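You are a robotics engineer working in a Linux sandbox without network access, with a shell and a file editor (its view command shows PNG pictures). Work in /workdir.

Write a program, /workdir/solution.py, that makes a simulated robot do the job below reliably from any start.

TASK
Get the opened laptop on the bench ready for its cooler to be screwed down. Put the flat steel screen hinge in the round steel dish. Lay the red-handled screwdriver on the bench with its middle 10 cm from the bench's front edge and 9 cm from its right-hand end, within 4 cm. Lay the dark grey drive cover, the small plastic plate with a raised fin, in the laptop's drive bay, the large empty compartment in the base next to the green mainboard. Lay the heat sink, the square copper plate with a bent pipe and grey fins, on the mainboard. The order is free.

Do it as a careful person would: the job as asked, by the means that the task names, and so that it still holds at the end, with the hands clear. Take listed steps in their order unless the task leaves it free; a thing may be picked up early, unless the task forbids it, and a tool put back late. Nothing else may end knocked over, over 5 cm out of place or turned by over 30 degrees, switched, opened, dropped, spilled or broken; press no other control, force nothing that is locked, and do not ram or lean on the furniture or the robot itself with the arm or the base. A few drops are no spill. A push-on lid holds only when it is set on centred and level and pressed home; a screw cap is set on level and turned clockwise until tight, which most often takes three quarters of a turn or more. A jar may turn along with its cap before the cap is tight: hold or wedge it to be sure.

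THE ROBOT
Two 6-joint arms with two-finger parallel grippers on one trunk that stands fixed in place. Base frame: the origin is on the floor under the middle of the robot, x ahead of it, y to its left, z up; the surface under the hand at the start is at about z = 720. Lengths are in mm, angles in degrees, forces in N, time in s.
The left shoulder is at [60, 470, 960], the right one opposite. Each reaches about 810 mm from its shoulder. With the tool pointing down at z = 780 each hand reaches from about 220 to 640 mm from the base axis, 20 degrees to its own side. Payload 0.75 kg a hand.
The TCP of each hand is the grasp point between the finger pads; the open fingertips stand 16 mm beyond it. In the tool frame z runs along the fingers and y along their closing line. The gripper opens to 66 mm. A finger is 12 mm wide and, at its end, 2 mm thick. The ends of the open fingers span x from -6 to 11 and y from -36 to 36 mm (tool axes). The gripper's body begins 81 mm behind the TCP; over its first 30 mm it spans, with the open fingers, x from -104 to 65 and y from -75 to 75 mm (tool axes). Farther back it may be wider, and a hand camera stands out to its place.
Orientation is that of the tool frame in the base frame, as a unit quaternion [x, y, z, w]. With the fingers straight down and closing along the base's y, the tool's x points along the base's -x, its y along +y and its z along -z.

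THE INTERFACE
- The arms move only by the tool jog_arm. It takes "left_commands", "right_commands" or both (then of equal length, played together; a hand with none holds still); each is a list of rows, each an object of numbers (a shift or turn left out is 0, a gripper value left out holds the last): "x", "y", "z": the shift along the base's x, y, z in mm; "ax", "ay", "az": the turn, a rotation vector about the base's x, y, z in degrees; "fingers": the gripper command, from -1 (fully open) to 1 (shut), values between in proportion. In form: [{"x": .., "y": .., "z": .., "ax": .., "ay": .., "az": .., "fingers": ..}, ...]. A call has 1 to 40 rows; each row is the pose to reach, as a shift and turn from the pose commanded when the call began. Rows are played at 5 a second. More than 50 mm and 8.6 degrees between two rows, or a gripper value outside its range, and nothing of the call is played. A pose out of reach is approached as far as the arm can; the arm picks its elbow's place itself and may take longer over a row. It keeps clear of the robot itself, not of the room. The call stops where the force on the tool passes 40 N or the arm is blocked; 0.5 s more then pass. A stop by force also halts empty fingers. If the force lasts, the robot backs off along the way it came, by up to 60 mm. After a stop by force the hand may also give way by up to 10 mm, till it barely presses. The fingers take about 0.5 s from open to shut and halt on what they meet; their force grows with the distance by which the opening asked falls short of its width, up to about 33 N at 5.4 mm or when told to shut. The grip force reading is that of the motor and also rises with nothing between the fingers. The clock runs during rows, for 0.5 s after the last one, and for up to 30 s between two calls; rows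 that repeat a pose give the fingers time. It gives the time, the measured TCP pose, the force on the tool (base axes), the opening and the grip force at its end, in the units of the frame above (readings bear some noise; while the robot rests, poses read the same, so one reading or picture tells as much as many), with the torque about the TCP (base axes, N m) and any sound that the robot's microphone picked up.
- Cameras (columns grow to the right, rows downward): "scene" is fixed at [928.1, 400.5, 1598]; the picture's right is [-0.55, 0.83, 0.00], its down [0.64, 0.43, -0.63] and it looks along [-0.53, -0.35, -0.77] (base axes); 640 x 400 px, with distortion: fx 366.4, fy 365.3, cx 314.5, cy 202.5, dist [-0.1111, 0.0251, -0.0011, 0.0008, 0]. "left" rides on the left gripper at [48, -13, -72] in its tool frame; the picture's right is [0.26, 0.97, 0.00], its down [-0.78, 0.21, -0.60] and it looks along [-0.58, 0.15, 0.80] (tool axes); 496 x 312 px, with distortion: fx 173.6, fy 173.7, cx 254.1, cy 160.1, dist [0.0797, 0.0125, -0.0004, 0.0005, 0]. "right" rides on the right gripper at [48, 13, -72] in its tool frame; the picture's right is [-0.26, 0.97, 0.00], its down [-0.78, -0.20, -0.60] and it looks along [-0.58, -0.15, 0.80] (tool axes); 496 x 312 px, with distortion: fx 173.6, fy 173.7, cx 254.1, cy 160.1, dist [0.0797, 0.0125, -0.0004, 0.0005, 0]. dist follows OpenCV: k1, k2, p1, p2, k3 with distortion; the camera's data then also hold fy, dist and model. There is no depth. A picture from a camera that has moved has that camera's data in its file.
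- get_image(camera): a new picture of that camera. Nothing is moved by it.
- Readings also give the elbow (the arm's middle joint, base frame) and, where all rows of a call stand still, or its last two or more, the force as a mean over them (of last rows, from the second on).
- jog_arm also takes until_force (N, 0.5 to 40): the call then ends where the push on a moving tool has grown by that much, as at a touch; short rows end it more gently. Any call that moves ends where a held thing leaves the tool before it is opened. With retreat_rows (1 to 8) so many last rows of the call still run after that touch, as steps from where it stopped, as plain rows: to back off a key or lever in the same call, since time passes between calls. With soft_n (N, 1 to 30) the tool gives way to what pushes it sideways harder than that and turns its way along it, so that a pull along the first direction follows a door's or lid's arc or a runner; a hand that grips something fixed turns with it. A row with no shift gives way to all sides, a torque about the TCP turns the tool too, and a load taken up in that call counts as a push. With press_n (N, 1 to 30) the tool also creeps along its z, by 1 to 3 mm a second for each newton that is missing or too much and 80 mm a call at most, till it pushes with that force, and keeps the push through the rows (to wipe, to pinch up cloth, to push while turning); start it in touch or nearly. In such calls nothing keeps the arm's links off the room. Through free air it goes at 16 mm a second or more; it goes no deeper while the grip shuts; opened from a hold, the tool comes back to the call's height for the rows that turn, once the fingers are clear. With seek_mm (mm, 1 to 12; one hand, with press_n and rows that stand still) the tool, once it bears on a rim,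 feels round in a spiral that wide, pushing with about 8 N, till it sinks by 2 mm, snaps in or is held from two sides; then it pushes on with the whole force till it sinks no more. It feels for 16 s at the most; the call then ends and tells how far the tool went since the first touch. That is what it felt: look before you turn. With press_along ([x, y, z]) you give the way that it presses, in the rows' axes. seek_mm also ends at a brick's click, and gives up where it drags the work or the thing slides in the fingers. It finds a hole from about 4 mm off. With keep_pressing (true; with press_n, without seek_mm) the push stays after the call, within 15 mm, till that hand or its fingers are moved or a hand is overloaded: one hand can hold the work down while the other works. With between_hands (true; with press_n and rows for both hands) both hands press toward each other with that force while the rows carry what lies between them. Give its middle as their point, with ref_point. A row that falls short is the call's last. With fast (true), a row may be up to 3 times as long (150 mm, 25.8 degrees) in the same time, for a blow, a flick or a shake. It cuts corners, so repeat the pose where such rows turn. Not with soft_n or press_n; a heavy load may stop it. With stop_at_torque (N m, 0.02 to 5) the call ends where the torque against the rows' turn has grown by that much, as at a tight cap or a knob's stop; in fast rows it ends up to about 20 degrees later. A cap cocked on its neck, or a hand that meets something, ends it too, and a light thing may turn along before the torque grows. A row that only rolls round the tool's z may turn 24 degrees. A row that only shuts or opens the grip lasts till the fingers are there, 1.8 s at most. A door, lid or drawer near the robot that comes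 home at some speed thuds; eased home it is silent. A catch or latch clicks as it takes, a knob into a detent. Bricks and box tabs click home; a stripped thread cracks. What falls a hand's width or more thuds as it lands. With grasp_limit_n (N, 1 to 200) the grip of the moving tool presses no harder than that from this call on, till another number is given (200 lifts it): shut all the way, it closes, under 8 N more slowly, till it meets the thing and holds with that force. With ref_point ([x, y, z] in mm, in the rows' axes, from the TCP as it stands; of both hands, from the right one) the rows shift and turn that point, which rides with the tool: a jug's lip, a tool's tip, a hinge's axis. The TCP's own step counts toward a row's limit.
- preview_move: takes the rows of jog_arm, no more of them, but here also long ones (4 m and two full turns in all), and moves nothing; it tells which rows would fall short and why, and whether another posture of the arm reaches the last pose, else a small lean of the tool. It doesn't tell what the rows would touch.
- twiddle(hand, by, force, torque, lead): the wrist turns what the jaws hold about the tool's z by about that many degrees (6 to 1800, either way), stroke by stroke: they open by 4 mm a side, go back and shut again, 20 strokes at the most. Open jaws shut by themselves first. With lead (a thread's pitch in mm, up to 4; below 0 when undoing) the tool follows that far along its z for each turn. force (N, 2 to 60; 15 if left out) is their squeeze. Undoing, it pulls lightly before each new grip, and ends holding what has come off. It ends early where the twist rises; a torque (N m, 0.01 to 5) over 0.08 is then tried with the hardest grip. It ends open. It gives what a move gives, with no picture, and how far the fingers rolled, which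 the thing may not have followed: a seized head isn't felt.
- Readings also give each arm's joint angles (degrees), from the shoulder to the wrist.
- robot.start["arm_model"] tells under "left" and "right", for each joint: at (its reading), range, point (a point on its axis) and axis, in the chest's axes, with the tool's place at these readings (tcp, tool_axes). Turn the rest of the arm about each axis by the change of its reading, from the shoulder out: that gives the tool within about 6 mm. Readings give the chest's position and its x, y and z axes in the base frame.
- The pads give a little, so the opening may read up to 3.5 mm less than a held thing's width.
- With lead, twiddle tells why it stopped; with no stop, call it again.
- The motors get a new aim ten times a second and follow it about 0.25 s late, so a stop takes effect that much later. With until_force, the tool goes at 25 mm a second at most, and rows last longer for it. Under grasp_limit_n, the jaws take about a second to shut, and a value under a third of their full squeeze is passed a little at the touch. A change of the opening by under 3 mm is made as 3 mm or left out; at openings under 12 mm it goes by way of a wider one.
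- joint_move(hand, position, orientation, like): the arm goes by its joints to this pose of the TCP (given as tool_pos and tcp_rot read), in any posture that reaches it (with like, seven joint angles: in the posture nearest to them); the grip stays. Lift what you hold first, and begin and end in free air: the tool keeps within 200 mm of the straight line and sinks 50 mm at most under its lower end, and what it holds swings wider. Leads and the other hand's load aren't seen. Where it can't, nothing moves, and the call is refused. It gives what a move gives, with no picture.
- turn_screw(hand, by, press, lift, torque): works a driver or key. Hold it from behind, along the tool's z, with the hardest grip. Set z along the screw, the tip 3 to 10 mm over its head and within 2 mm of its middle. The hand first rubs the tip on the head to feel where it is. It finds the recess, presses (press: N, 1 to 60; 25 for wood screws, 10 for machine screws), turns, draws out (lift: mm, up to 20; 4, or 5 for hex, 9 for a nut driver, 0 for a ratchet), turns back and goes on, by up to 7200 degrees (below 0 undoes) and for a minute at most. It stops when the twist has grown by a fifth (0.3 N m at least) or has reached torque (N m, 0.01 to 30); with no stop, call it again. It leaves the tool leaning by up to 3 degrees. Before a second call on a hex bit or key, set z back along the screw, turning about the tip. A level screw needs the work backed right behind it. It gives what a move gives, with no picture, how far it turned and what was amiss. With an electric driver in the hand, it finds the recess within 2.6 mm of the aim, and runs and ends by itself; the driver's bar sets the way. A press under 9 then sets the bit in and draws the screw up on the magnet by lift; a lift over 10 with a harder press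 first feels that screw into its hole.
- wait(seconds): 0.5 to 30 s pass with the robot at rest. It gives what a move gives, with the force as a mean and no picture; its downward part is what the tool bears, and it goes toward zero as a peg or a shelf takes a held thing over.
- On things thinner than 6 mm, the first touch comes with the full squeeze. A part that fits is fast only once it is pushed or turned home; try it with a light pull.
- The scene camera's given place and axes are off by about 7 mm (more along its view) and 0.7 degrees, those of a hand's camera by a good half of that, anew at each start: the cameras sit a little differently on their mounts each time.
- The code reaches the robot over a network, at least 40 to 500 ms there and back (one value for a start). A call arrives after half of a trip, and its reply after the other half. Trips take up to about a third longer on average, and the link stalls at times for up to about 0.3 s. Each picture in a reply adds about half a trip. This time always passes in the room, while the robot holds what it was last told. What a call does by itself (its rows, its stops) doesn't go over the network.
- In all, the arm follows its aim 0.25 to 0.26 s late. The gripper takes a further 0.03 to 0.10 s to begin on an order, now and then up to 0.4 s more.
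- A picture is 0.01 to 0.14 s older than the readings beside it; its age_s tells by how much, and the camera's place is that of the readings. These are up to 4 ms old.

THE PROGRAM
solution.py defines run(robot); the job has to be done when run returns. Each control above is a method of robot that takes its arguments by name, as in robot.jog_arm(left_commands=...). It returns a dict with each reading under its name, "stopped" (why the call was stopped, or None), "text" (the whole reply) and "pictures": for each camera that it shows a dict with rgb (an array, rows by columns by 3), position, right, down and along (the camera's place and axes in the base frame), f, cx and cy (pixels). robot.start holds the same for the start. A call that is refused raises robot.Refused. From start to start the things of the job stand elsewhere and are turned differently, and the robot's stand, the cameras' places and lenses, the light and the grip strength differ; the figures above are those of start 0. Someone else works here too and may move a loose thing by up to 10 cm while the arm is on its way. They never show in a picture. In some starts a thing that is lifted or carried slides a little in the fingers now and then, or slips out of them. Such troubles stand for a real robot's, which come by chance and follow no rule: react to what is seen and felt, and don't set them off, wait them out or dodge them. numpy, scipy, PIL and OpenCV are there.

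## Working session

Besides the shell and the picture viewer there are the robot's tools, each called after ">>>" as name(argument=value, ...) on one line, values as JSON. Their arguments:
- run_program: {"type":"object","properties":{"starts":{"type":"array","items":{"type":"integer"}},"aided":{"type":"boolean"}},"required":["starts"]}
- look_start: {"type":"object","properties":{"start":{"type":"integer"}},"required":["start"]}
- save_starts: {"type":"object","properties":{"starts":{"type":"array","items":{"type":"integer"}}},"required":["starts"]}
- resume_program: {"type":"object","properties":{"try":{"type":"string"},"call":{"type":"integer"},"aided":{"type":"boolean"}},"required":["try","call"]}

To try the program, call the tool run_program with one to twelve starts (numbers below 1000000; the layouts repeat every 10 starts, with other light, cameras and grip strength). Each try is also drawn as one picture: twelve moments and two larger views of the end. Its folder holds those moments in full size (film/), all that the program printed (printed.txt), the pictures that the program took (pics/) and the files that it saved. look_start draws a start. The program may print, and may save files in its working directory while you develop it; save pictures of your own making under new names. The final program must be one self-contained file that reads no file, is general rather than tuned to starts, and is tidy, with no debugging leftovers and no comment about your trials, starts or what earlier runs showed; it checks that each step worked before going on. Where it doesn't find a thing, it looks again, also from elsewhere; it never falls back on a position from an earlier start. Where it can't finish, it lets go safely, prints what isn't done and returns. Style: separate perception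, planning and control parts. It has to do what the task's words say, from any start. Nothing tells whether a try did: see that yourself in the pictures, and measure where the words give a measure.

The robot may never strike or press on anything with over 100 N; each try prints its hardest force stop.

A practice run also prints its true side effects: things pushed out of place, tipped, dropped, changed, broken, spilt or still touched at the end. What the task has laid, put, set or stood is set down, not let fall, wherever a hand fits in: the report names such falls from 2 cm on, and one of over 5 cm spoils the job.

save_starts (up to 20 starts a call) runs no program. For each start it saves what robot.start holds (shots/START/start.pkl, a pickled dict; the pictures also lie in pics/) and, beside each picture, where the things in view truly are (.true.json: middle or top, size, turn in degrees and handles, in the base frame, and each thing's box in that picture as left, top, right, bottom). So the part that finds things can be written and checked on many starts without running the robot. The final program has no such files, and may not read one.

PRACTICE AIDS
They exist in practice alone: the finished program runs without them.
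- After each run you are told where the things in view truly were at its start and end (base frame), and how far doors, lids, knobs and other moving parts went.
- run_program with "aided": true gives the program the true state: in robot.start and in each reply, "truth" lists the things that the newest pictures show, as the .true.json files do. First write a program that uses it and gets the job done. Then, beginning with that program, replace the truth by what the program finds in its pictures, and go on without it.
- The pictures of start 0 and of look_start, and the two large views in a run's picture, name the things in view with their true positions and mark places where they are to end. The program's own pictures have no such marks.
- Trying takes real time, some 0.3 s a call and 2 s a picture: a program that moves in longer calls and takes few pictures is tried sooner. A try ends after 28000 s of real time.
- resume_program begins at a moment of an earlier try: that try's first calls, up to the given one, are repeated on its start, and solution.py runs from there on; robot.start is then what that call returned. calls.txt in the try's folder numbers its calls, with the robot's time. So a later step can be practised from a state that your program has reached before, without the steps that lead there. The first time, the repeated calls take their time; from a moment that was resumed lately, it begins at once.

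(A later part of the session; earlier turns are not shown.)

```bash
cd /workdir; cat src/50_plan* src/51_tasks* src/60_arm*
```

```text
# ======================================================================================
# Planning: poses and ways of one arm
# ======================================================================================

class Trouble(Exception):
    """A step that did not work out; the job looks again and tries anew."""


@dataclass
class Plan:
    """A way to move a thing: the tool's pose in the thing's frame, and the thing's goal."""
    thing: Thing
    hand: str
    grip: Grip
    hold: np.ndarray
    goal: np.ndarray
    cost: float


class Planner:
    """Chooses poses and ways that one arm reaches with ease and that keep clear of the room."""

    EASY_LOW = np.array([-150, -95, 40, -70, 20, -163])
    EASY_HIGH = np.array([150, 60, 150, 70, 116, 163])
    SIGHT_LINE = np.array([-0.22, 0, 1]) / np.hypot(0.22, 1)
    BARRED = 1000.0

    def __init__(self, hand, chain, room, field_of_view):
        self.hand, self.chain, self.room, self.field_of_view = hand, chain, room, field_of_view

    def clearance(self, tools, opening, without=(), load=None):
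        """How far the hand and the points of its load stay from the room, for each pose."""
        middles = HAND_BALLS[:, :3] + HAND_BALLS[:, 4:] * np.multiply.outer(opening, (0, 0.5, 0))[..., None, :]
        clearance = (self.room.distance(transform(tools, middles), without) - HAND_BALLS[:, 3]).min(-1)
        if load is None:
            return clearance
        return np.minimum(clearance, self.room.distance(transform(tools, load), without).min(-1))

    def postures(self, tools, opening, wanted, without=()):
        """Joint angles for these poses, and a cost for strain and for less room than wanted."""
        joints, misses = self.chain.posture(tools)
        strain = np.maximum(self.EASY_LOW - joints, joints - self.EASY_HIGH).max(1).clip(0)
        clearance = self.clearance(tools, opening, without)
        barred = (misses > 1) | (strain > 8) | (clearance < 0)
        return joints, 2 * strain + 25 * (1 - clearance / wanted).clip(0) ** 2 + self.BARRED * barred

    def hidden(self, tools, points):
        """The share of these points that the hand's camera would not see."""
        return 1 - self.field_of_view.sample(transform(inverse(tools), points))[1].mean(-1)

    def view(self, start, points, distance, yaw=None, lean=10):
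        """A posture from which the camera sees these points from about this far."""
        yaws, leans, rolls = (grid.ravel() for grid in np.meshgrid(
            np.arange(-165, 181, 15), (-20, -10, 0, 10, 20, 35), (-25, -12, 0, 12, 25)))
        tools = np.array([tool_down((0, 0, 0), *angles) for angles in zip(yaws, leans, rolls)])
        middle = (points.min(0) + points.max(0)) / 2
        eye = self.field_of_view.frame[:3, 3]
        tools[:, :3, 3] = middle - tools[:, :3, :3] @ (eye + distance * self.SIGHT_LINE)
        joints, costs = self.postures(tools, FULL_OPENING, 50)
        sight = np.linspace(middle, transform(tools, [eye])[:, 0], 12, axis=1)
        screened = np.min([block.distance(sight).min(1) for block in self.room.tall_blocks()], 0) < 5
        costs += 40 * self.hidden(tools, points) + 40 * screened + 0.3 * np.hypot(leans - lean, rolls)
        costs += 0.05 * np.abs(joints - start).max(1) if yaw is None else 0.3 * np.abs(wrap(yaws - yaw))
        if costs.min() >= self.BARRED:
            raise Trouble(f"the {self.hand} hand has no place to look from")
        return joints[np.argmin(costs)]

    def at_place(self, thing, place, holds, openings):
        """Postures and their costs for a hand with its fingers round a thing that lies here."""
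        under = self.room.ground(place[:3, 3], thing)
        return self.postures(place @ holds, openings, 25, (thing, under))

    def grasp(self, thing, place, goals, start):
        """The easiest plan to move a thing to one of the goals, which come with their costs."""
        choices = [(grip, flip, lean, roll) for grip in thing.grips for flip in (0, 180)
                   for lean in (-16, -8, 0, 8, 16, 24) for roll in (-grip.roll, 0, grip.roll)]
        holds = np.array([tool_down(grip.point, grip.yaw + flip, lean, roll) @ pose(-FINGERTIP)
                          for grip, flip, lean, roll in choices])
        wide, loose = np.transpose([(grip.wide, grip.loose) for grip, _, _, _ in choices])
        taking, costs = self.at_place(thing, place, holds, wide)
        costs += [grip.cost + 0.15 * abs(lean) + 3 * abs(roll) / grip.roll for grip, _, lean, roll in choices]
        costs += 8 * self.hidden(raised(place @ holds, HOVER), transform(place, thing.corners))
        costs += 0.01 * np.abs(taking - start).max(1)
        usable = np.argsort(costs)[:48]
        plans = []
        for goal, goal_cost in goals:
            laying, total = self.at_place(thing, goal, holds[usable], loose[usable])
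            total += costs[usable] + goal_cost + 0.02 * np.abs(laying - taking[usable]).max(1)
            index = usable[np.argmin(total)]
            plans.append(Plan(thing, self.hand, choices[index][0], holds[index], goal, total.min()))
        return min(plans, key=lambda plan: plan.cost)

    def route(self, start, end, opening, without=(), load=None):
        """The joint path to a posture: straight if that is clear, else higher or drawn back."""
        ends = self.chain.forward([start, end])
        wanted = min(20, self.clearance(ends, opening, without, load).min() - 2)
        best = (0, None)
        for stations in self.detours(start, end, ends):
            path = np.vstack([self.chain.line(*leg, 35) for leg in zip(stations, stations[1:])])
            fine = np.linspace(np.vstack([start, path[:-1]]), path, 4)[1:].reshape(-1, 6)
            if np.maximum(self.chain.limits[:, 0] + 2 - fine, fine + 2 - self.chain.limits[:, 1]).max() > 0:
                continue
            clearance = self.clearance(self.chain.forward(fine), opening, without, load).min()
            if clearance >= wanted:
                return path
            best = max(best, (clearance, path), key=lambda pair: pair[0])
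        if best[1] is None:
            raise Trouble(f"the {self.hand} hand has no clear way")
        return best[1]

    def detours(self, start, end, ends):
        """Lists of postures from the start to the end, the shortest first."""
        yield [start, end]
        front = self.room.laptop[0, 3]
        heights = ends[:, 2, 3]
        for rise, limit in ((0, np.inf), (25, np.inf), (0, front), (25, front - 50), (90, np.inf),
                            (90, front - 50), (220, front)):
            middles = ends.copy()
            middles[:, 2, 3] = np.maximum(heights, min(heights.max(), heights.min() + 120) + rise)
            middles[:, 0, 3] = np.minimum(ends[:, 0, 3], limit)
            joints, misses = self.chain.solve(middles, np.array([start, end]))
            if misses.max() < 1:
                moved = norm(middles[:, :3, 3] - ends[:, :3, 3]) > 3
                yield [start, *joints[moved], end]


# ======================================================================================
# Planning: where the things are to go
# ======================================================================================

class Task:
    """One thing to move: its goals with their costs, and the test of its final place."""

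    thing, wording = None, ""
    minds_dish = is_dragged = has_fallen = False

    def __init__(self, room):
        self.room = room


class HingeIntoDish(Task):
    thing, wording, minds_dish = HINGE, "the hinge is not in the dish", True

    def goals(self):
        return [(self.room.places[DISH] @ flat_pose(0, 0, yaw, DISH_FLOOR), 0) for yaw in range(0, 360, 30)]

    def is_done(self, place):
        return apart(place, self.room.places[DISH]) < 45


class CoverIntoBay(Task):
    thing, wording = COVER, "the drive cover is not in the drive bay"

    def goals(self):
        # Off the middle, so that the finger outside the fin has room.
        return [(self.room.laptop @ flat_pose(*BAY.frame[:2, 3], yaw, BAY_Z) @ pose((4, 6, 0)), 0)
                for yaw in (90, -90)]

    def is_done(self, place):
        plate = transform(place, COVER.parts[0].corners)
        return BAY.on(self.room.laptop).beside(plate).max() < 2


class SinkOntoBoard(Task):
    thing, wording = SINK, "the heat sink is not on the mainboard"

    def goals(self):
        # The plate goes over the socket and the fins onto the bare strip of board beside it.
        plate = SINK.parts[0].corners.mean(0) * (1, 1, 0)
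        return [(self.room.laptop @ flat_pose(-18, -112, yaw, BOARD_Z) @ pose(-plate), abs(yaw - 48))
                for yaw in (43, 48, 53)]

    def is_done(self, place):
        plate, fins = (transform(inverse(self.room.laptop) @ place, part.corners.mean(0))
                       for part in SINK.parts[:2])
        board = BOARD_OUTLINE.astype(np.float32)
        return min(cv2.pointPolygonTest(board, tuple(point[:2]), True) for point in (plate, fins)) > 5


class ScrewdriverToCorner(Task):
    thing, wording, minds_dish = SCREWDRIVER, "the screwdriver is not at its place", True
    FROM_CORNER = (100, 90, 0)

    @classmethod
    def spot(cls, room):
        return room.bench @ pose(cls.FROM_CORNER)

    def goals(self):
        shifts = [(0, 0)] + [shift for radius in (8, 14, 18, 22, 25, 28) for shift in circle(radius, 16)]
        places = self.spot(self.room) @ np.array(
            [flat_pose(*shift, yaw, 0) for shift in shifts for yaw in range(0, 360, 15)])
        axis = transform(places, at_height([(x, 0) for x in range(-72, 73, 12)], 40))
        radii = np.where(np.arange(-72, 73, 12) < 0, 2, 9)
        clearance = (self.room.distance(axis, (SCREWDRIVER,)) - radii).min(1)
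        inside_edges = transform(inverse(self.room.bench), axis)[..., :2].min((1, 2))
        costs = (apart(places, self.spot(self.room)) / 7) ** 2
        costs += 2 * (12 - clearance).clip(0) + (15 - inside_edges).clip(0)
        costs[(clearance < 3) | (inside_edges < 0)] = np.inf
        chosen = [turn + 24 * shift for turn in range(24) for shift in np.argsort(costs[turn::24])[:3]]
        return [(places[index], costs[index]) for index in chosen if np.isfinite(costs[index])]

    def is_done(self, place):
        return apart(place, self.spot(self.room)) < 33 and place[2, 3] < BENCH_Z + 5


class DishAtHome(Task):
    """The dish ends within 5 cm of where it first stood, and off the screwdriver's place."""

    thing, wording, is_dragged = DISH, "the dish is not where it should be", True
    ROOM_NEEDED, FARTHEST = 80.0, 41.0

    def __init__(self, room, home):
        super().__init__(room)
        self.home, self.spot = home, ScrewdriverToCorner.spot(room)
        away = home[:3, 3] - self.spot[:3, 3]
        length = np.clip(self.ROOM_NEEDED - norm(away), 0, self.FARTHEST)
        self.goal = shifted(home, length * away / max(norm(away), 1e-6))

    def goals(self):
        return [(self.goal, 0)]

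    def is_done(self, place):
        enough = min(apart(self.goal, self.spot), self.ROOM_NEEDED) - 4
        return apart(place, self.home) < self.FARTHEST + 3.5 and apart(place, self.spot) > enough


# ======================================================================================
# Control
# ======================================================================================

class Link:
    """The robot's calls, with its newest readings."""

    def __init__(self, robot):
        self.robot, self.start, self.readings = robot, robot.start, robot.start

    def call(self, name, **arguments):
        try:
            reply = getattr(self.robot, name)(**arguments)
        except self.robot.Refused as refusal:
            raise Trouble(f"{name} was refused: {refusal}") from refusal
        if "left_tool_pos" in reply:
            self.readings = reply
        return reply

    def tool(self, hand):
        frame = pose(self.readings[hand + "_tool_pos"])
        frame[:3, :3] = Rotation.from_quat(self.readings[hand + "_tcp_rot"]).as_matrix()
        return frame

    def joints(self, hand):
        return np.array(self.readings[hand + "_joint angles"])[Chain.MOVING]

    def opening(self, hand):
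        return self.readings[hand + "_gripper_width"]


class Arm:
    """Moves one hand to true poses; each joint's command leads by its sag and its friction's play."""

    PLAY = np.array([0.15, 0.45, 0.45, 0.15, 0.24, 0.2])
    PLAY_PER_LEVER = np.array([0, 0.0011, 0, 0, 0, 0])
    SAG_PER_LEVER = 0.0024
    STILL = np.array([0.04, 0.05, 0.06, 0.12, 0.12, 0.3])
    LEAST_REVERSAL = np.array([0, 0.5, 1.5, 0, 0, 0])
    LONG_TRAVEL = 0.8

    def __init__(self, link, hand, calibration):
        self.link, self.hand, self.calibration = link, hand, calibration
        self.chain = calibration.chains[hand]
        self.lead = np.zeros(6)
        self.command = self.readings - self.sag_and_play(self.readings)[0]

    @property
    def readings(self):
        return self.link.joints(self.hand)

    @property
    def joints(self):
        return self.readings + self.calibration.offsets(self.hand)

    @property
    def tool(self):
        return self.chain.forward(self.joints)

    @property
    def opening(self):
        return self.link.opening(self.hand)

    @property
    def is_empty(self):
        return self.opening < 1

    @property
    def push(self):
        return self.link.readings[self.hand + "_contact_force"][2]

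    def miss(self, target):
        """Where the fingertips are, from where they would be at this pose."""
        return transform(self.tool, FINGERTIP) - transform(target, FINGERTIP)

    def sag_and_play(self, joints):
        tools, points, axes = self.chain.links(joints)
        hand = tools[0, :3, 3] - 100 * tools[0, :3, 2]
        levers = (np.cross(hand - points[0], (0, 0, -1)) * axes[0]).sum(1)
        return self.SAG_PER_LEVER * levers, self.PLAY + self.PLAY_PER_LEVER * np.abs(levers)

    def send(self, commands, opening):
        """Plays commanded postures as rows of one call."""
        commands = [self.command, *commands]
        tools = self.chain.forward(commands)
        sizes = np.maximum(norm(np.diff(tools[:, :3, 3], axis=0)) / 48,
                           norm(turn_of(tools[1:] @ inverse(tools[:-1]))) / 8.3)
        targets = self.chain.forward(np.vstack(
            [np.linspace(a, b, int(size) + 2)[1:] for a, b, size in zip(commands, commands[1:], sizes)]))
        changes = np.hstack([targets[:, :3, 3] - tools[0, :3, 3], turn_of(targets @ inverse(tools[0]))])
        rows = [dict(zip(("x", "y", "z", "ax", "ay", "az"), change)) for change in changes.tolist()]
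        if opening is not None:
            for row in rows:
                row["fingers"] = float(np.clip(1 - 2 * opening / FULL_OPENING, -1, 1))
        reply = self.link.call("jog_arm", **{self.hand + "_commands": rows})
        if reply["stopped"]:
            self.command, self.lead = self.readings, np.zeros(6)
            raise Trouble(f"the {self.hand} hand {reply['stopped']}")
        self.command = commands[-1]

    def follow(self, path, opening=None):
        """Goes through a path of true postures."""
        offsets = self.calibration.offsets(self.hand)
        for part in np.array_split(path - offsets, (len(path) - 1) // 24 + 1):
            last, lead, travel, commands = self.readings, self.lead, np.zeros(6), []
            bias = self.command - (last + lead - self.sag_and_play(last)[0])
            for joints in part:
                sag, play = self.sag_and_play(joints)
                steps = np.where(np.abs(joints - last) > self.STILL, joints - last, 0)
                last, travel = last + steps, np.where(steps * travel < 0, 0, travel) + steps
                anew = (steps != 0) & ((steps * lead <= 0) | (np.abs(travel) > self.LONG_TRAVEL))
                lead = np.where(anew, play * np.sign(steps), lead)
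                commands.append(last + lead - sag + bias)
            self.send(commands, opening)
            # A joint that has come some way has taken up its play; the others show it by their miss.
            lag = last - self.readings
            self.lead = lead + np.where(np.abs(travel) > self.LONG_TRAVEL, 0, lag)

    def move(self, target, step=15.0, opening=None):
        """Goes along a straight line to a pose that is near.

        Shoulder and elbow jump when they turn back, so the wrist does such small steps for them.
        """
        start = self.joints
        end = self.chain.solve(target, start)[0][0]
        free = ((end - start) * self.lead >= 0) | (np.abs(end - start) >= self.LEAST_REVERSAL)
        path = self.chain.line(start, end, step)
        if not free.all():
            ends, misses = self.chain.solve(target, start, free, lever=30)
            path = np.linspace(start, ends[0] if misses[0] < 1.2 else end, len(path) + 1)[1:]
        self.follow(path, opening)

    def lower(self, target, careful, opening=None):
        """Goes down to a pose, the last stretch in short steps, till it is there or bears."""
        self.move(raised(target, careful), opening=opening)
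        bearing = np.clip(self.push, 4, 9) + 5
        for _ in range(16):
            height = self.miss(target)[2]
            if height < 2.3 or self.push > bearing:
                break
            self.move(raised(target, max(height - 5, min(height - 1.5, 3))))

    def set_fingers(self, opening):
        """Opens or shuts the fingers while the joints go slack, so that the hand stops pushing."""
        self.send([self.command - self.lead] * 5, opening)
        self.lead = np.zeros(6)
        return self.opening
```

```bash
cd /workdir; cat src/70_job*; cat dev/lib.py dev/rbuild.py dev/tt.py dev/tc.py dev/ed.py dev/t76.py dev/t77.py dev/mkset.py
```

```text
# ======================================================================================
# The job
# ======================================================================================

class Job:
    """Looks, moves one thing, and looks again, until each thing is seen at its place."""

    ATTEMPTS, ROUNDS = 6, 4
    # Views: the point in the laptop's frame, the camera's distance, the tool's yaw and its lean.
    BOARD_VIEWS = (((-30, -60), 250, 0, 0), ((-20, -50), 200, -50, 0), ((-30, -80), 180, 50, 20),
                   ((-10, -20), 220, 20, -10), ((-50, -90), 160, -20, 10), ((0, -40), 190, -85, 10),
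                   ((-40, -70), 200, 85, 10), ((-10, -60), 170, 0, 35), ((-30, -60), 230, -35, 20))
    CORNER_VIEWS = (((-150, -450), 260, -50, -10), ((-130, -470), 230, 50, -10), ((-170, -400), 280, 0, -10),
                    ((-40, -520), 330, 20, -10), ((-170, -380), 260, -90, -10), ((0, -420), 250, 90, -10))
    SWEEP = ((-60, -100), (-20, 90), (-70, -290), (110, -290), (-70, -430), (110, -430),
             (-70, 290), (110, 290), (-70, 440), (110, 440), (-70, 590), (110, 590))

    def __init__(self, robot):
        self.link = Link(robot)
        start = robot.start
        chains = {hand: Chain(start["arm_model"][hand], start["chest position"]) for hand in HANDS}
        self.eyes = Eyes(self.link, chains)
        self.room = self.eyes.room
        self.arms = {hand: Arm(self.link, hand, self.eyes.calibration) for hand in HANDS}
        self.planners = {hand: Planner(hand, chains[hand], self.room, self.eyes.field_of_view(hand))
                         for hand in HANDS}
        self.tasks = [kind(self.room) for kind in (HingeIntoDish, ScrewdriverToCorner, SinkOntoBoard, CoverIntoBay)]
        self.undone = list(self.tasks)
        self.parked, self.dish_task, self.moves = set(), None, 0

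    # ---- getting about

    def park(self, *hands):
        for hand in hands:
            if hand not in self.parked:
                chain = self.arms[hand].chain
                rest = tool_down(chain.points[0] * (0, 0.9, 0) + (350, 0, 1000))
                self.drive(hand, chain.posture(rest)[0][0])
                self.parked.add(hand)

    def drive(self, hand, joints, load=None, without=()):
        arm = self.arms[hand]
        if load is None:
            arm.follow(self.planners[hand].route(arm.joints, joints, FULL_OPENING), FULL_OPENING)
        else:
            arm.follow(self.planners[hand].route(arm.joints, joints, arm.opening, without, load))

    def go(self, hand, joints, **options):
        """Takes a hand to a posture, with the other one out of its way."""
        self.park(HANDS[hand == HANDS[0]])
        self.parked.discard(hand)
        self.drive(hand, joints, **options)

    def go_to(self, hand, tool, **options):
        self.go(hand, self.arms[hand].chain.posture(tool)[0][0], **options)

    def look(self, hand, points, distance, **options):
        points = np.atleast_2d(points)
        self.go(hand, self.planners[hand].view(self.arms[hand].joints, points, distance, **options))
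        return self.eyes.hand_picture(hand)

    def hand_for(self, point):
        """The hand on that side; over the laptop, the one that is already at work."""
        at_work = [hand for hand in HANDS if hand not in self.parked]
        side = transform(inverse(self.room.laptop), point)[1]
        if len(at_work) == 1 and abs(side) < 170:
            return at_work[0]
        return "left" if side > 0 else "right"

    # ---- getting to know the room

    def survey(self):
        """Finds the laptop, calibrates both arms on it, and finds the bench and the loose things."""
        if not any(self.eyes.find_laptop(self.eyes.take(camera)) for camera in ("scene", *HANDS)):
            raise Trouble("the laptop is not found")
        self.park(*HANDS)
        overview = self.eyes.take("scene")
        self.eyes.align_scene(overview)
        views = {hand: self.calibrate(hand) for hand in HANDS}
        self.find_bench(views["right"])
        scene = self.eyes.scene_picture(overview)
        for thing in (DISH, SINK, COVER, SCREWDRIVER):
            for place in self.eyes.guesses(thing, scene)[:1]:
                self.room.places[thing] = place
        first, seen = self.room.places.get(DISH), self.locate(DISH)
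        was_moved = first is not None and 25 < apart(first, seen) < 130
        self.dish_task = DishAtHome(self.room, first if was_moved else seen)

    def find_bench(self, earlier):
        pictures = []
        for point, distance, yaw, lean in self.CORNER_VIEWS:
            middle = transform(self.room.laptop, (*point, 0))
            pictures.append(self.look("right", middle, distance, yaw=yaw, lean=lean))
            if len(pictures) >= 3 and self.eyes.find_bench(pictures, earlier):
                return
        raise Trouble("the bench's corner is not found")

    def calibrate(self, hand):
        """Shows a hand's camera the mainboard from many sides, at last from over its own side."""
        self.park(hand)
        pictures, good = [self.eyes.hand_picture(hand)], 0
        for point, distance, yaw, lean in self.BOARD_VIEWS:
            middle = transform(self.room.laptop, (*point, BOARD_Z))
            pictures.append(self.look(hand, middle, distance, yaw=yaw, lean=lean))
            good += self.eyes.calibrate(pictures)
            self.planners[hand].field_of_view = self.eyes.field_of_view(hand)
            if good == 6:
                break
        if good < 3:
            raise Trouble(f"the {hand} hand's camera does not make out the mainboard")
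        aside = transform(self.room.laptop, (-70, 200 if hand == "left" else -310, 0))
        pictures.append(self.look(hand, aside, 290, yaw=0, lean=0))
        self.eyes.calibrate(pictures)
        return pictures

    def look_for(self, thing, place, distance, lean):
        hand = self.hand_for(place[:3, 3])
        picture = self.look(hand, transform(place, thing.corners), distance, lean=lean)
        if self.room.ground(place[:3, 3]) == "base":
            self.eyes.follow_laptop(picture)
        return self.eyes.find(thing, picture, place[:3, 3])

    def leads(self, thing):
        """Places at which to look for a thing, with the distance and lean, the likeliest first."""
        sweep = [self.room.laid(thing, self.room.laptop @ pose((*point, 0))) for point in self.SWEEP]
        last = self.room.places.get(thing, sweep[0])
        yield last, thing.viewing, 10
        yield last, 1.3 * thing.viewing, -10
        self.room.places.pop(thing, None)
        self.park(*HANDS)
        for place in self.eyes.guesses(thing, self.eyes.scene_picture())[:2]:
            yield place, thing.viewing, 10
        for place in sorted(sweep, key=lambda place: apart(place, last)):
            yield place, 1.2 * thing.viewing, 0

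    def locate(self, thing):
        for lead in self.leads(thing):
            with suppress(Trouble):
                place = self.look_for(thing, *lead)
                if place is not None:
                    return place
        raise Trouble(f"the {thing.name} is not found")

    # ---- moving a thing

    def plan(self, task, place):
        goals = task.goals()
        plans = [planner.grasp(task.thing, place, goals, self.arms[hand].joints)
                 for hand, planner in self.planners.items()] if goals else []
        plans = [plan for plan in plans if plan.cost < Planner.BARRED]
        if not plans:
            raise Trouble(f"no hand can move the {task.thing.name}")
        return min(plans, key=lambda plan: plan.cost + 5 * (plan.hand in self.parked))

    def approach(self, task, place):
        """Brings a hand over the thing, and follows it if it has been moved meanwhile."""
        for _ in range(3):
            plan = self.plan(task, place)
            self.go_to(plan.hand, raised(place @ plan.hold, HOVER))
            seen = self.eyes.find(task.thing, self.eyes.hand_picture(plan.hand), place[:3, 3])
            if seen is not None and apart(seen, place) < 10 and abs(yaw_of(inverse(place) @ seen)) < 10:
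                return plan, seen
            place = self.locate(task.thing)
        raise Trouble(f"the {task.thing.name} does not stay where it was seen")

    def take(self, plan, place):
        arm, tool = self.arms[plan.hand], place @ plan.hold
        arm.lower(tool, 14, plan.grip.wide)
        self.note("take", miss=arm.miss(tool))
        if arm.miss(tool)[2] > 8:
            raise Trouble(f"the fingers do not get round the {plan.thing.name}")
        opening = arm.set_fingers(0)
        if opening < 1.5 or abs(opening - plan.grip.width) > 6.5:
            raise Trouble(f"the fingers missed the {plan.thing.name}")
        plan.hold = inverse(place) @ arm.tool

    def carry(self, plan, goal):
        """Takes the held thing to over its goal."""
        arm, thing = self.arms[plan.hand], plan.thing
        load = transform(inverse(plan.hold), thing.block.corners)
        self.go_to(plan.hand, raised(goal @ plan.hold, HOVER), load=load, without=(thing,))
        if arm.is_empty:
            raise Trouble(f"the {thing.name} has slipped")

    def lay(self, plan, goal):
        arm = self.arms[plan.hand]
        arm.lower(goal @ plan.hold, 22)
        self.note("laid", miss=arm.miss(goal @ plan.hold))

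    def deliver(self, task, plan):
        """Lifts the held thing and lays it at its goal, unless the dish has been moved meanwhile."""
        arm = self.arms[plan.hand]
        arm.move(raised(arm.tool, HOVER))
        self.carry(plan, plan.goal)
        self.note("over goal", expected=arm.tool @ inverse(plan.hold))
        if task.minds_dish:
            picture = self.eyes.hand_picture(plan.hand).without(plan.thing.bodies(arm.tool @ inverse(plan.hold)))
            if self.eyes.is_gone(DISH, picture):
                raise Trouble("the dish has been moved")
        self.lay(plan, plan.goal)

    def drag(self, plan):
        arm, tool = self.arms[plan.hand], plan.goal @ plan.hold
        for _ in range(3):
            arm.move(tool, 8)
            if norm(arm.miss(tool)[:2]) < 2:
                break
        self.note("dragged", miss=arm.miss(tool))

    def put_back(self, plan, place):
        """Sets a thing that hangs in the air down where it came from, or else right below."""
        arm = self.arms[plan.hand]
        try:
            self.carry(plan, place)
        except Trouble:
            place = self.room.laid(plan.thing, arm.tool @ inverse(plan.hold))
        if not arm.is_empty:
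            self.lay(plan, place)

    def let_go(self, plan):
        arm = self.arms[plan.hand]
        self.room.places[plan.thing] = self.room.laid(plan.thing, arm.tool @ inverse(plan.hold))
        arm.set_fingers(max(plan.grip.loose, arm.opening + 8))
        arm.move(raised(arm.tool, HOVER))

    def move_thing(self, task, place):
        task.has_fallen = False
        plan, place = self.approach(task, place)
        arm = self.arms[plan.hand]
        self.moves += 1
        try:
            self.take(plan, place)
            if task.is_dragged:
                self.drag(plan)
            else:
                self.deliver(task, plan)
        except Trouble:
            held = arm.tool @ inverse(plan.hold)
            task.has_fallen = arm.is_empty and not task.is_dragged
            if not arm.is_empty and held[2, 3] > self.room.laid(plan.thing, held)[2, 3] + 18:
                self.put_back(plan, place)
            raise
        finally:
            self.let_go(plan)

    def do(self, task):
        """Works at a task till its thing is seen at its place, laid and not fallen there."""
        for attempts_left in reversed(range(self.ATTEMPTS + 1)):
            try:
                if task.minds_dish and not self.do(self.dish_task) and DISH not in self.room.places:
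                    return False
                place = self.locate(task.thing)
                if task.is_done(place) and not (task.has_fallen and attempts_left):
                    return True
                if attempts_left:
                    self.move_thing(task, place)
            except Trouble as trouble:
                print(f"{task.thing.name}: {trouble}")
                if task.thing not in self.room.places:
                    break
        return False

    def note(self, *arguments, **options):
        pass

    def work(self):
        """Goes through the tasks until a whole round has moved nothing."""
        if self.dish_task is None:
            self.survey()
        for _ in range(self.ROUNDS):
            moves = self.moves
            self.undone = [task for task in self.tasks if not self.do(task)]
            if self.moves == moves:
                break
        self.park(*HANDS)

    def run(self):
        for _ in range(3):
            try:
                self.work()
                break
            except Trouble as trouble:
                print(trouble)
        undone = "; ".join(task.wording for task in self.undone)
        print(f"Not done: {undone}." if undone else "All four things are at their places.")


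def run(robot):
    Job(robot).run()
import os
os.environ.setdefault('OMP_NUM_THREADS','1'); os.environ.setdefault('OPENBLAS_NUM_THREADS','1')
import pickle,time,json,glob,sys
from build import source
open('/workdir/dev/_sol.py','w').write(source())
from _sol import *
from mont import mont
cv2.setNumThreads(1)
np.set_printoptions(suppress=True,linewidth=200,precision=2)
def load(run): return pickle.load(open(f'/workdir/runs/{run}/log.pkl','rb'))
def u8(a): return np.ascontiguousarray(np.clip(a,0,255).astype(np.uint8)[:,:,::-1])
THINGS={t.name:t for t in (HINGE,COVER,SINK,SCREWDRIVER,DISH)}
TN={'hinge':'steel screen hinge','drive cover':'grey drive cover','heat sink':'copper heat sink','screwdriver':'red screwdriver','dish':'screw dish'}
def evpic(LOG,e):
    d=LOG[e['pic']]['pictures']; p=Picture(list(d.values())[0],e['hand'],e['joints']); p.frame=e['frame']
    p.clear=np.unpackbits(e['clear'])[:p.clear.size].reshape(p.clear.shape).astype(np.float32); p.index=e['pic']; return p
def truth_at(LOG,i,name):
    for t in LOG[i].get('truth') or []:
        if t['name']==TN.get(name,name): return t
def overlay(p,items,label='',k=1):
    im=cv2.resize(u8(p.rgb),None,fx=k,fy=k,interpolation=cv2.INTER_CUBIC)
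    for (th,place),col in zip(items,[(0,255,255),(255,0,255),(255,255,0),(0,0,255)]*3):
        o=Outline(th,transform(inverse(place),p.frame[:3,3]),4)
        for u in p.project(transform(place,o.points)):
            if np.abs(u).max()<3000: cv2.circle(im,tuple(((u+0.5)*k-0.5).round().astype(int).tolist()),1 if k>1 else 0,col,-1)
    cv2.putText(im,f'{p.index} {label}',(3,im.shape[0]-6),0,0.55,(0,255,255),2); return im
class FakeLink(Link):
    def __init__(s,LOG): s.LOG=LOG; s.start=s.readings=LOG[0]; s.i=0
    def at(s,i):
        s.i=i; s.readings=[d for d in s.LOG[:i+1] if 'left_tool_pos' in d][-1]
    def call(s,name,**k): return s.LOG[s.i]
def eyes_at(LOG,i):
    """Eyes with the state logged after call i"""
    link=FakeLink(LOG); st=LOG[0]
    E=Eyes(link,{h:Chain(st['arm_model'][h],st['chest position']) for h in HANDS}); set_state(E,LOG,i)
    def pic(i):
        link.at(i); cam=LOG[i]['call'][1]['camera']; p=E.scene_picture() if cam=='scene' else E.hand_picture(cam); p.index=i; return p
    return E,pic
def set_state(E,LOG,i):
    s=next(LOG[k]['state'] for k in list(range(i,len(LOG)))+list(range(i,0,-1)) if 'state' in LOG[k]); c=E.calibration; r=E.room
    c.errors,c.mounts,c.laptop,E.scene_laptop,r.laptop,r.bench=(s[k] for k in ('errors','mounts','claptop','scene','laptop','bench'))
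    r.places={THINGS[n]:p for n,p in s['places'].items()}
def stage(o):
    E=Eyes.__new__(Eyes); E.room=r=Room(o['laptop']); r.bench=o['bench']
    r.places[DISH]=o['T']['dish'][0]
    for n,(p,z,t) in o['T'].items():
        q=r.laid(THINGS[n],p)
        if abs(q[2,3]-z)<8: r.places[THINGS[n]]=q
    p=Picture(o['data'],o['hand']); p.frame=o['frame']; p.index=o['i']; E.hide_fingers(p,o['tool'],o['opening']); p.hide(LAPTOP_LID.on(r.laptop).corners,0)
    if o['opening']<60:
        for n,(q,z,t) in o['T'].items():
            if THINGS[n] not in r.places:
                for part in THINGS[n].parts: p.hide(transform(levelled(q,z),part.corners),5)
    return E,p
def gname(r,pl,th):
    return {0:'bench',3:'bay',14.5:'dish',15.5:'board'}[pl[2,3]-720]
# rbuild.py run call exp.py : solution that resumes with the logged state and calls experiment(job)
import sys,pickle,base64,zlib,numpy as np
from build import source
run_,call=sys.argv[1],int(sys.argv[2])
L,E=pickle.load(open(f'/workdir/runs/{run_}/log.pkl','rb'))
st={k:v for k,v in L[0].items() if k not in('text','state')}
st['pictures']={c:{**p,'rgb':np.zeros_like(p['rgb'])} for c,p in st['pictures'].items()}
blob=base64.b64encode(zlib.compress(pickle.dumps((st,L[call]['state'])))).decode()
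tail=f'''
import base64,zlib
def _run(robot):
    st,state=pickle.loads(zlib.decompress(base64.b64decode("{blob}")))
    robot.start=st; LOG[0]=dict(st)
    job=Job(robot); restore(job,state); experiment(job)
'''
open('/workdir/solution.py','w').write(source(['dbg.py']+sys.argv[3:])+tail)
# truth changes over time: tt.py run
import pickle,sys,numpy as np
LOG,EV=pickle.load(open(f'/workdir/runs/{sys.argv[1]}/log.pkl','rb'))
last={}
for i,d in enumerate(LOG):
    for t in d.get('truth') or []:
        c=t.get('centre') or t.get('top'); 
        if c is None: continue
        s=(tuple(c),round(t.get('yaw',0)),t.get('tilt'))
        p=last.get(t['name'])
        if p is not None and (np.abs(np.subtract(s[0],p[1][0])).max()>0.9 or abs(s[1]-p[1][1])>1): print(i,f'(since {p[0]})',t['name'],s,t.get('foot_top_z'))
        last[t['name']]=(i,s)
# calls: tc.py run lo hi
import pickle,sys,numpy as np
LOG,EV=pickle.load(open(f'/workdir/runs/{sys.argv[1]}/log.pkl','rb'))
for i in range(int(sys.argv[2]),int(sys.argv[3])+1):
    d=LOG[i]; n,kw=d['call']
    if n!='jog_arm': print(i,n,kw); continue
    k=[k for k in kw if 'commands' in k][0]; h=k.split('_')[0]; r=kw[k][-1]
    print(i,h[0],len(kw[k]),[round(r[a],1) for a in 'xyz'],r.get('fingers') and round(r['fingers'],2),'t',d['time_s'],d[h+'_tool_pos'],'w',d[h+'_gripper_width'],'gf',d[h+'_gripper_force'],'f',d[h+'_contact_force'],d['stopped'] or '',[l for l in d['text'].split('\n') if 'sound' in l.lower() or 'heard' in l.lower()] or '')
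def sub(p,*pairs):
    p=p if '/' in p else '/workdir/src/'+p+'.py'; s=open(p).read()
    for a,b in zip(pairs[::2],pairs[1::2]):
        assert s.count(a)==1,(p,a,s.count(a)); s=s.replace(a,b)
    open(p,'w').write(s)
def between(p,a,b,new):
    """replaces from the start of a up to the start of b (None: the end)"""
    p=p if '/' in p else '/workdir/src/'+p+'.py'; s=open(p).read()
    assert s.count(a)==1,(p,a,s.count(a)); i=s.index(a); j=len(s) if b is None else s.index(b,i+1)
    open(p,'w').write(s[:i]+new+s[j:])
# crops: t76.py thing half scale cols kinds run ...
from lib import *
th=THINGS[sys.argv[1]]; half=int(sys.argv[2]); k=float(sys.argv[3]); ims=[]
for run in sys.argv[6:]:
    run,_,only=run.partition(':'); LOG,EV=load(run); seen=set()
    for e in EV:
        if e.get('thing')!=th.name or not e.get('hand') or e['kind'] not in sys.argv[5].split(',') or e['pic'] in seen: continue
        i=e['pic']; seen.add(i); p=evpic(LOG,e); t=truth_at(LOG,i,th.name)
        if t is None or (only and str(i) not in only.split(',')): continue
        g=LOG[-2]['state']['claptop'][:3,3]-truth_at(LOG,0,'opened laptop')['centre']; g[2]=0
        u=p.project(np.array(t['centre'])+g)
        im=cv2.resize(cv2.getRectSubPix(u8(p.rgb),(2*half,2*half),tuple(u.tolist())),None,fx=k,fy=k,interpolation=cv2.INTER_CUBIC)
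        cv2.putText(im,f'{run[-2:]}:{i}',(3,im.shape[0]-6),0,0.5,(0,0,255),1); ims.append(im)
mont(ims,int(sys.argv[4]),1,'m.png')
# full pictures with finds: t77.py cols scale run:idx,idx ...
from lib import *
ims=[]
for a in sys.argv[3:]:
    run,idx=a.split(':'); LOG,EV=load(run)
    for i in map(int,idx.split(',')):
        es=[e for e in EV if e.get('pic')==i]
        items=[(THINGS[e['thing']],e['found'][0][0]) for e in es if e.get('found')]+[(THINGS[e['thing']],e['expected']) for e in es if 'expected' in e]
        ims.append(overlay(evpic(LOG,es[0]),items,run[-2:],float(sys.argv[2])))
mont(ims,int(sys.argv[1]),1,'m.png')
# builds /workdir/dev/set.pkl from runs: every hand picture with its state and the true places
from lib import *
out=[]
for run in sys.argv[1:]:
    LOG,EV=load(run); first=max(e['pic'] for e in EV if e['kind']=='bench')
    E,pic=eyes_at(LOG,first); g=E.calibration.laptop[:3,3]-truth_at(LOG,0,'opened laptop')['centre']; g[2]=0
    known={t['name']:t for t in LOG[0]['truth']}
    for i,d in enumerate(LOG):
        known.update({t['name']:t for t in d.get('truth') or []})
        if i==0 or d['call'][0]!='get_image' or d['call'][1]['camera']=='scene': continue
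        E.link.at(i); es=[e for e in EV if e.get('pic')==i]; set_state(E,LOG,max(i-1,first)); p=pic(i); r=E.room
        now={t['name'] for t in d.get('truth') or []}
        T={n:(flat_pose(*(np.array(known[TN[n]]['centre'])+g)[:2],0 if n=='dish' else known[TN[n]]['yaw']+(90 if n=='hinge' else 0)),known[TN[n]]['foot_top_z'][0],known[TN[n]]['tilt']) for n in THINGS if TN[n] in known}
        asked=[(e['thing'],e.get('centre',T[e['thing']][0][:3,3])) for e in es if e['kind'] in('cand','indish') and e['hand']]
        out.append(dict(run=run,i=i,data=d['pictures'][p.hand],frame=p.frame,tool=E.calibration.tool(p.hand,p.joints),opening=E.link.opening(p.hand),hand=p.hand,laptop=r.laptop,bench=E.calibration.laptop@pose((-176,-507,0)),T=T,asked=asked,shown={n for n in THINGS if TN[n] in now}))
pickle.dump(out,open('set.pkl','wb')); print(len(out),sum(len(o['asked']) for o in out))
```

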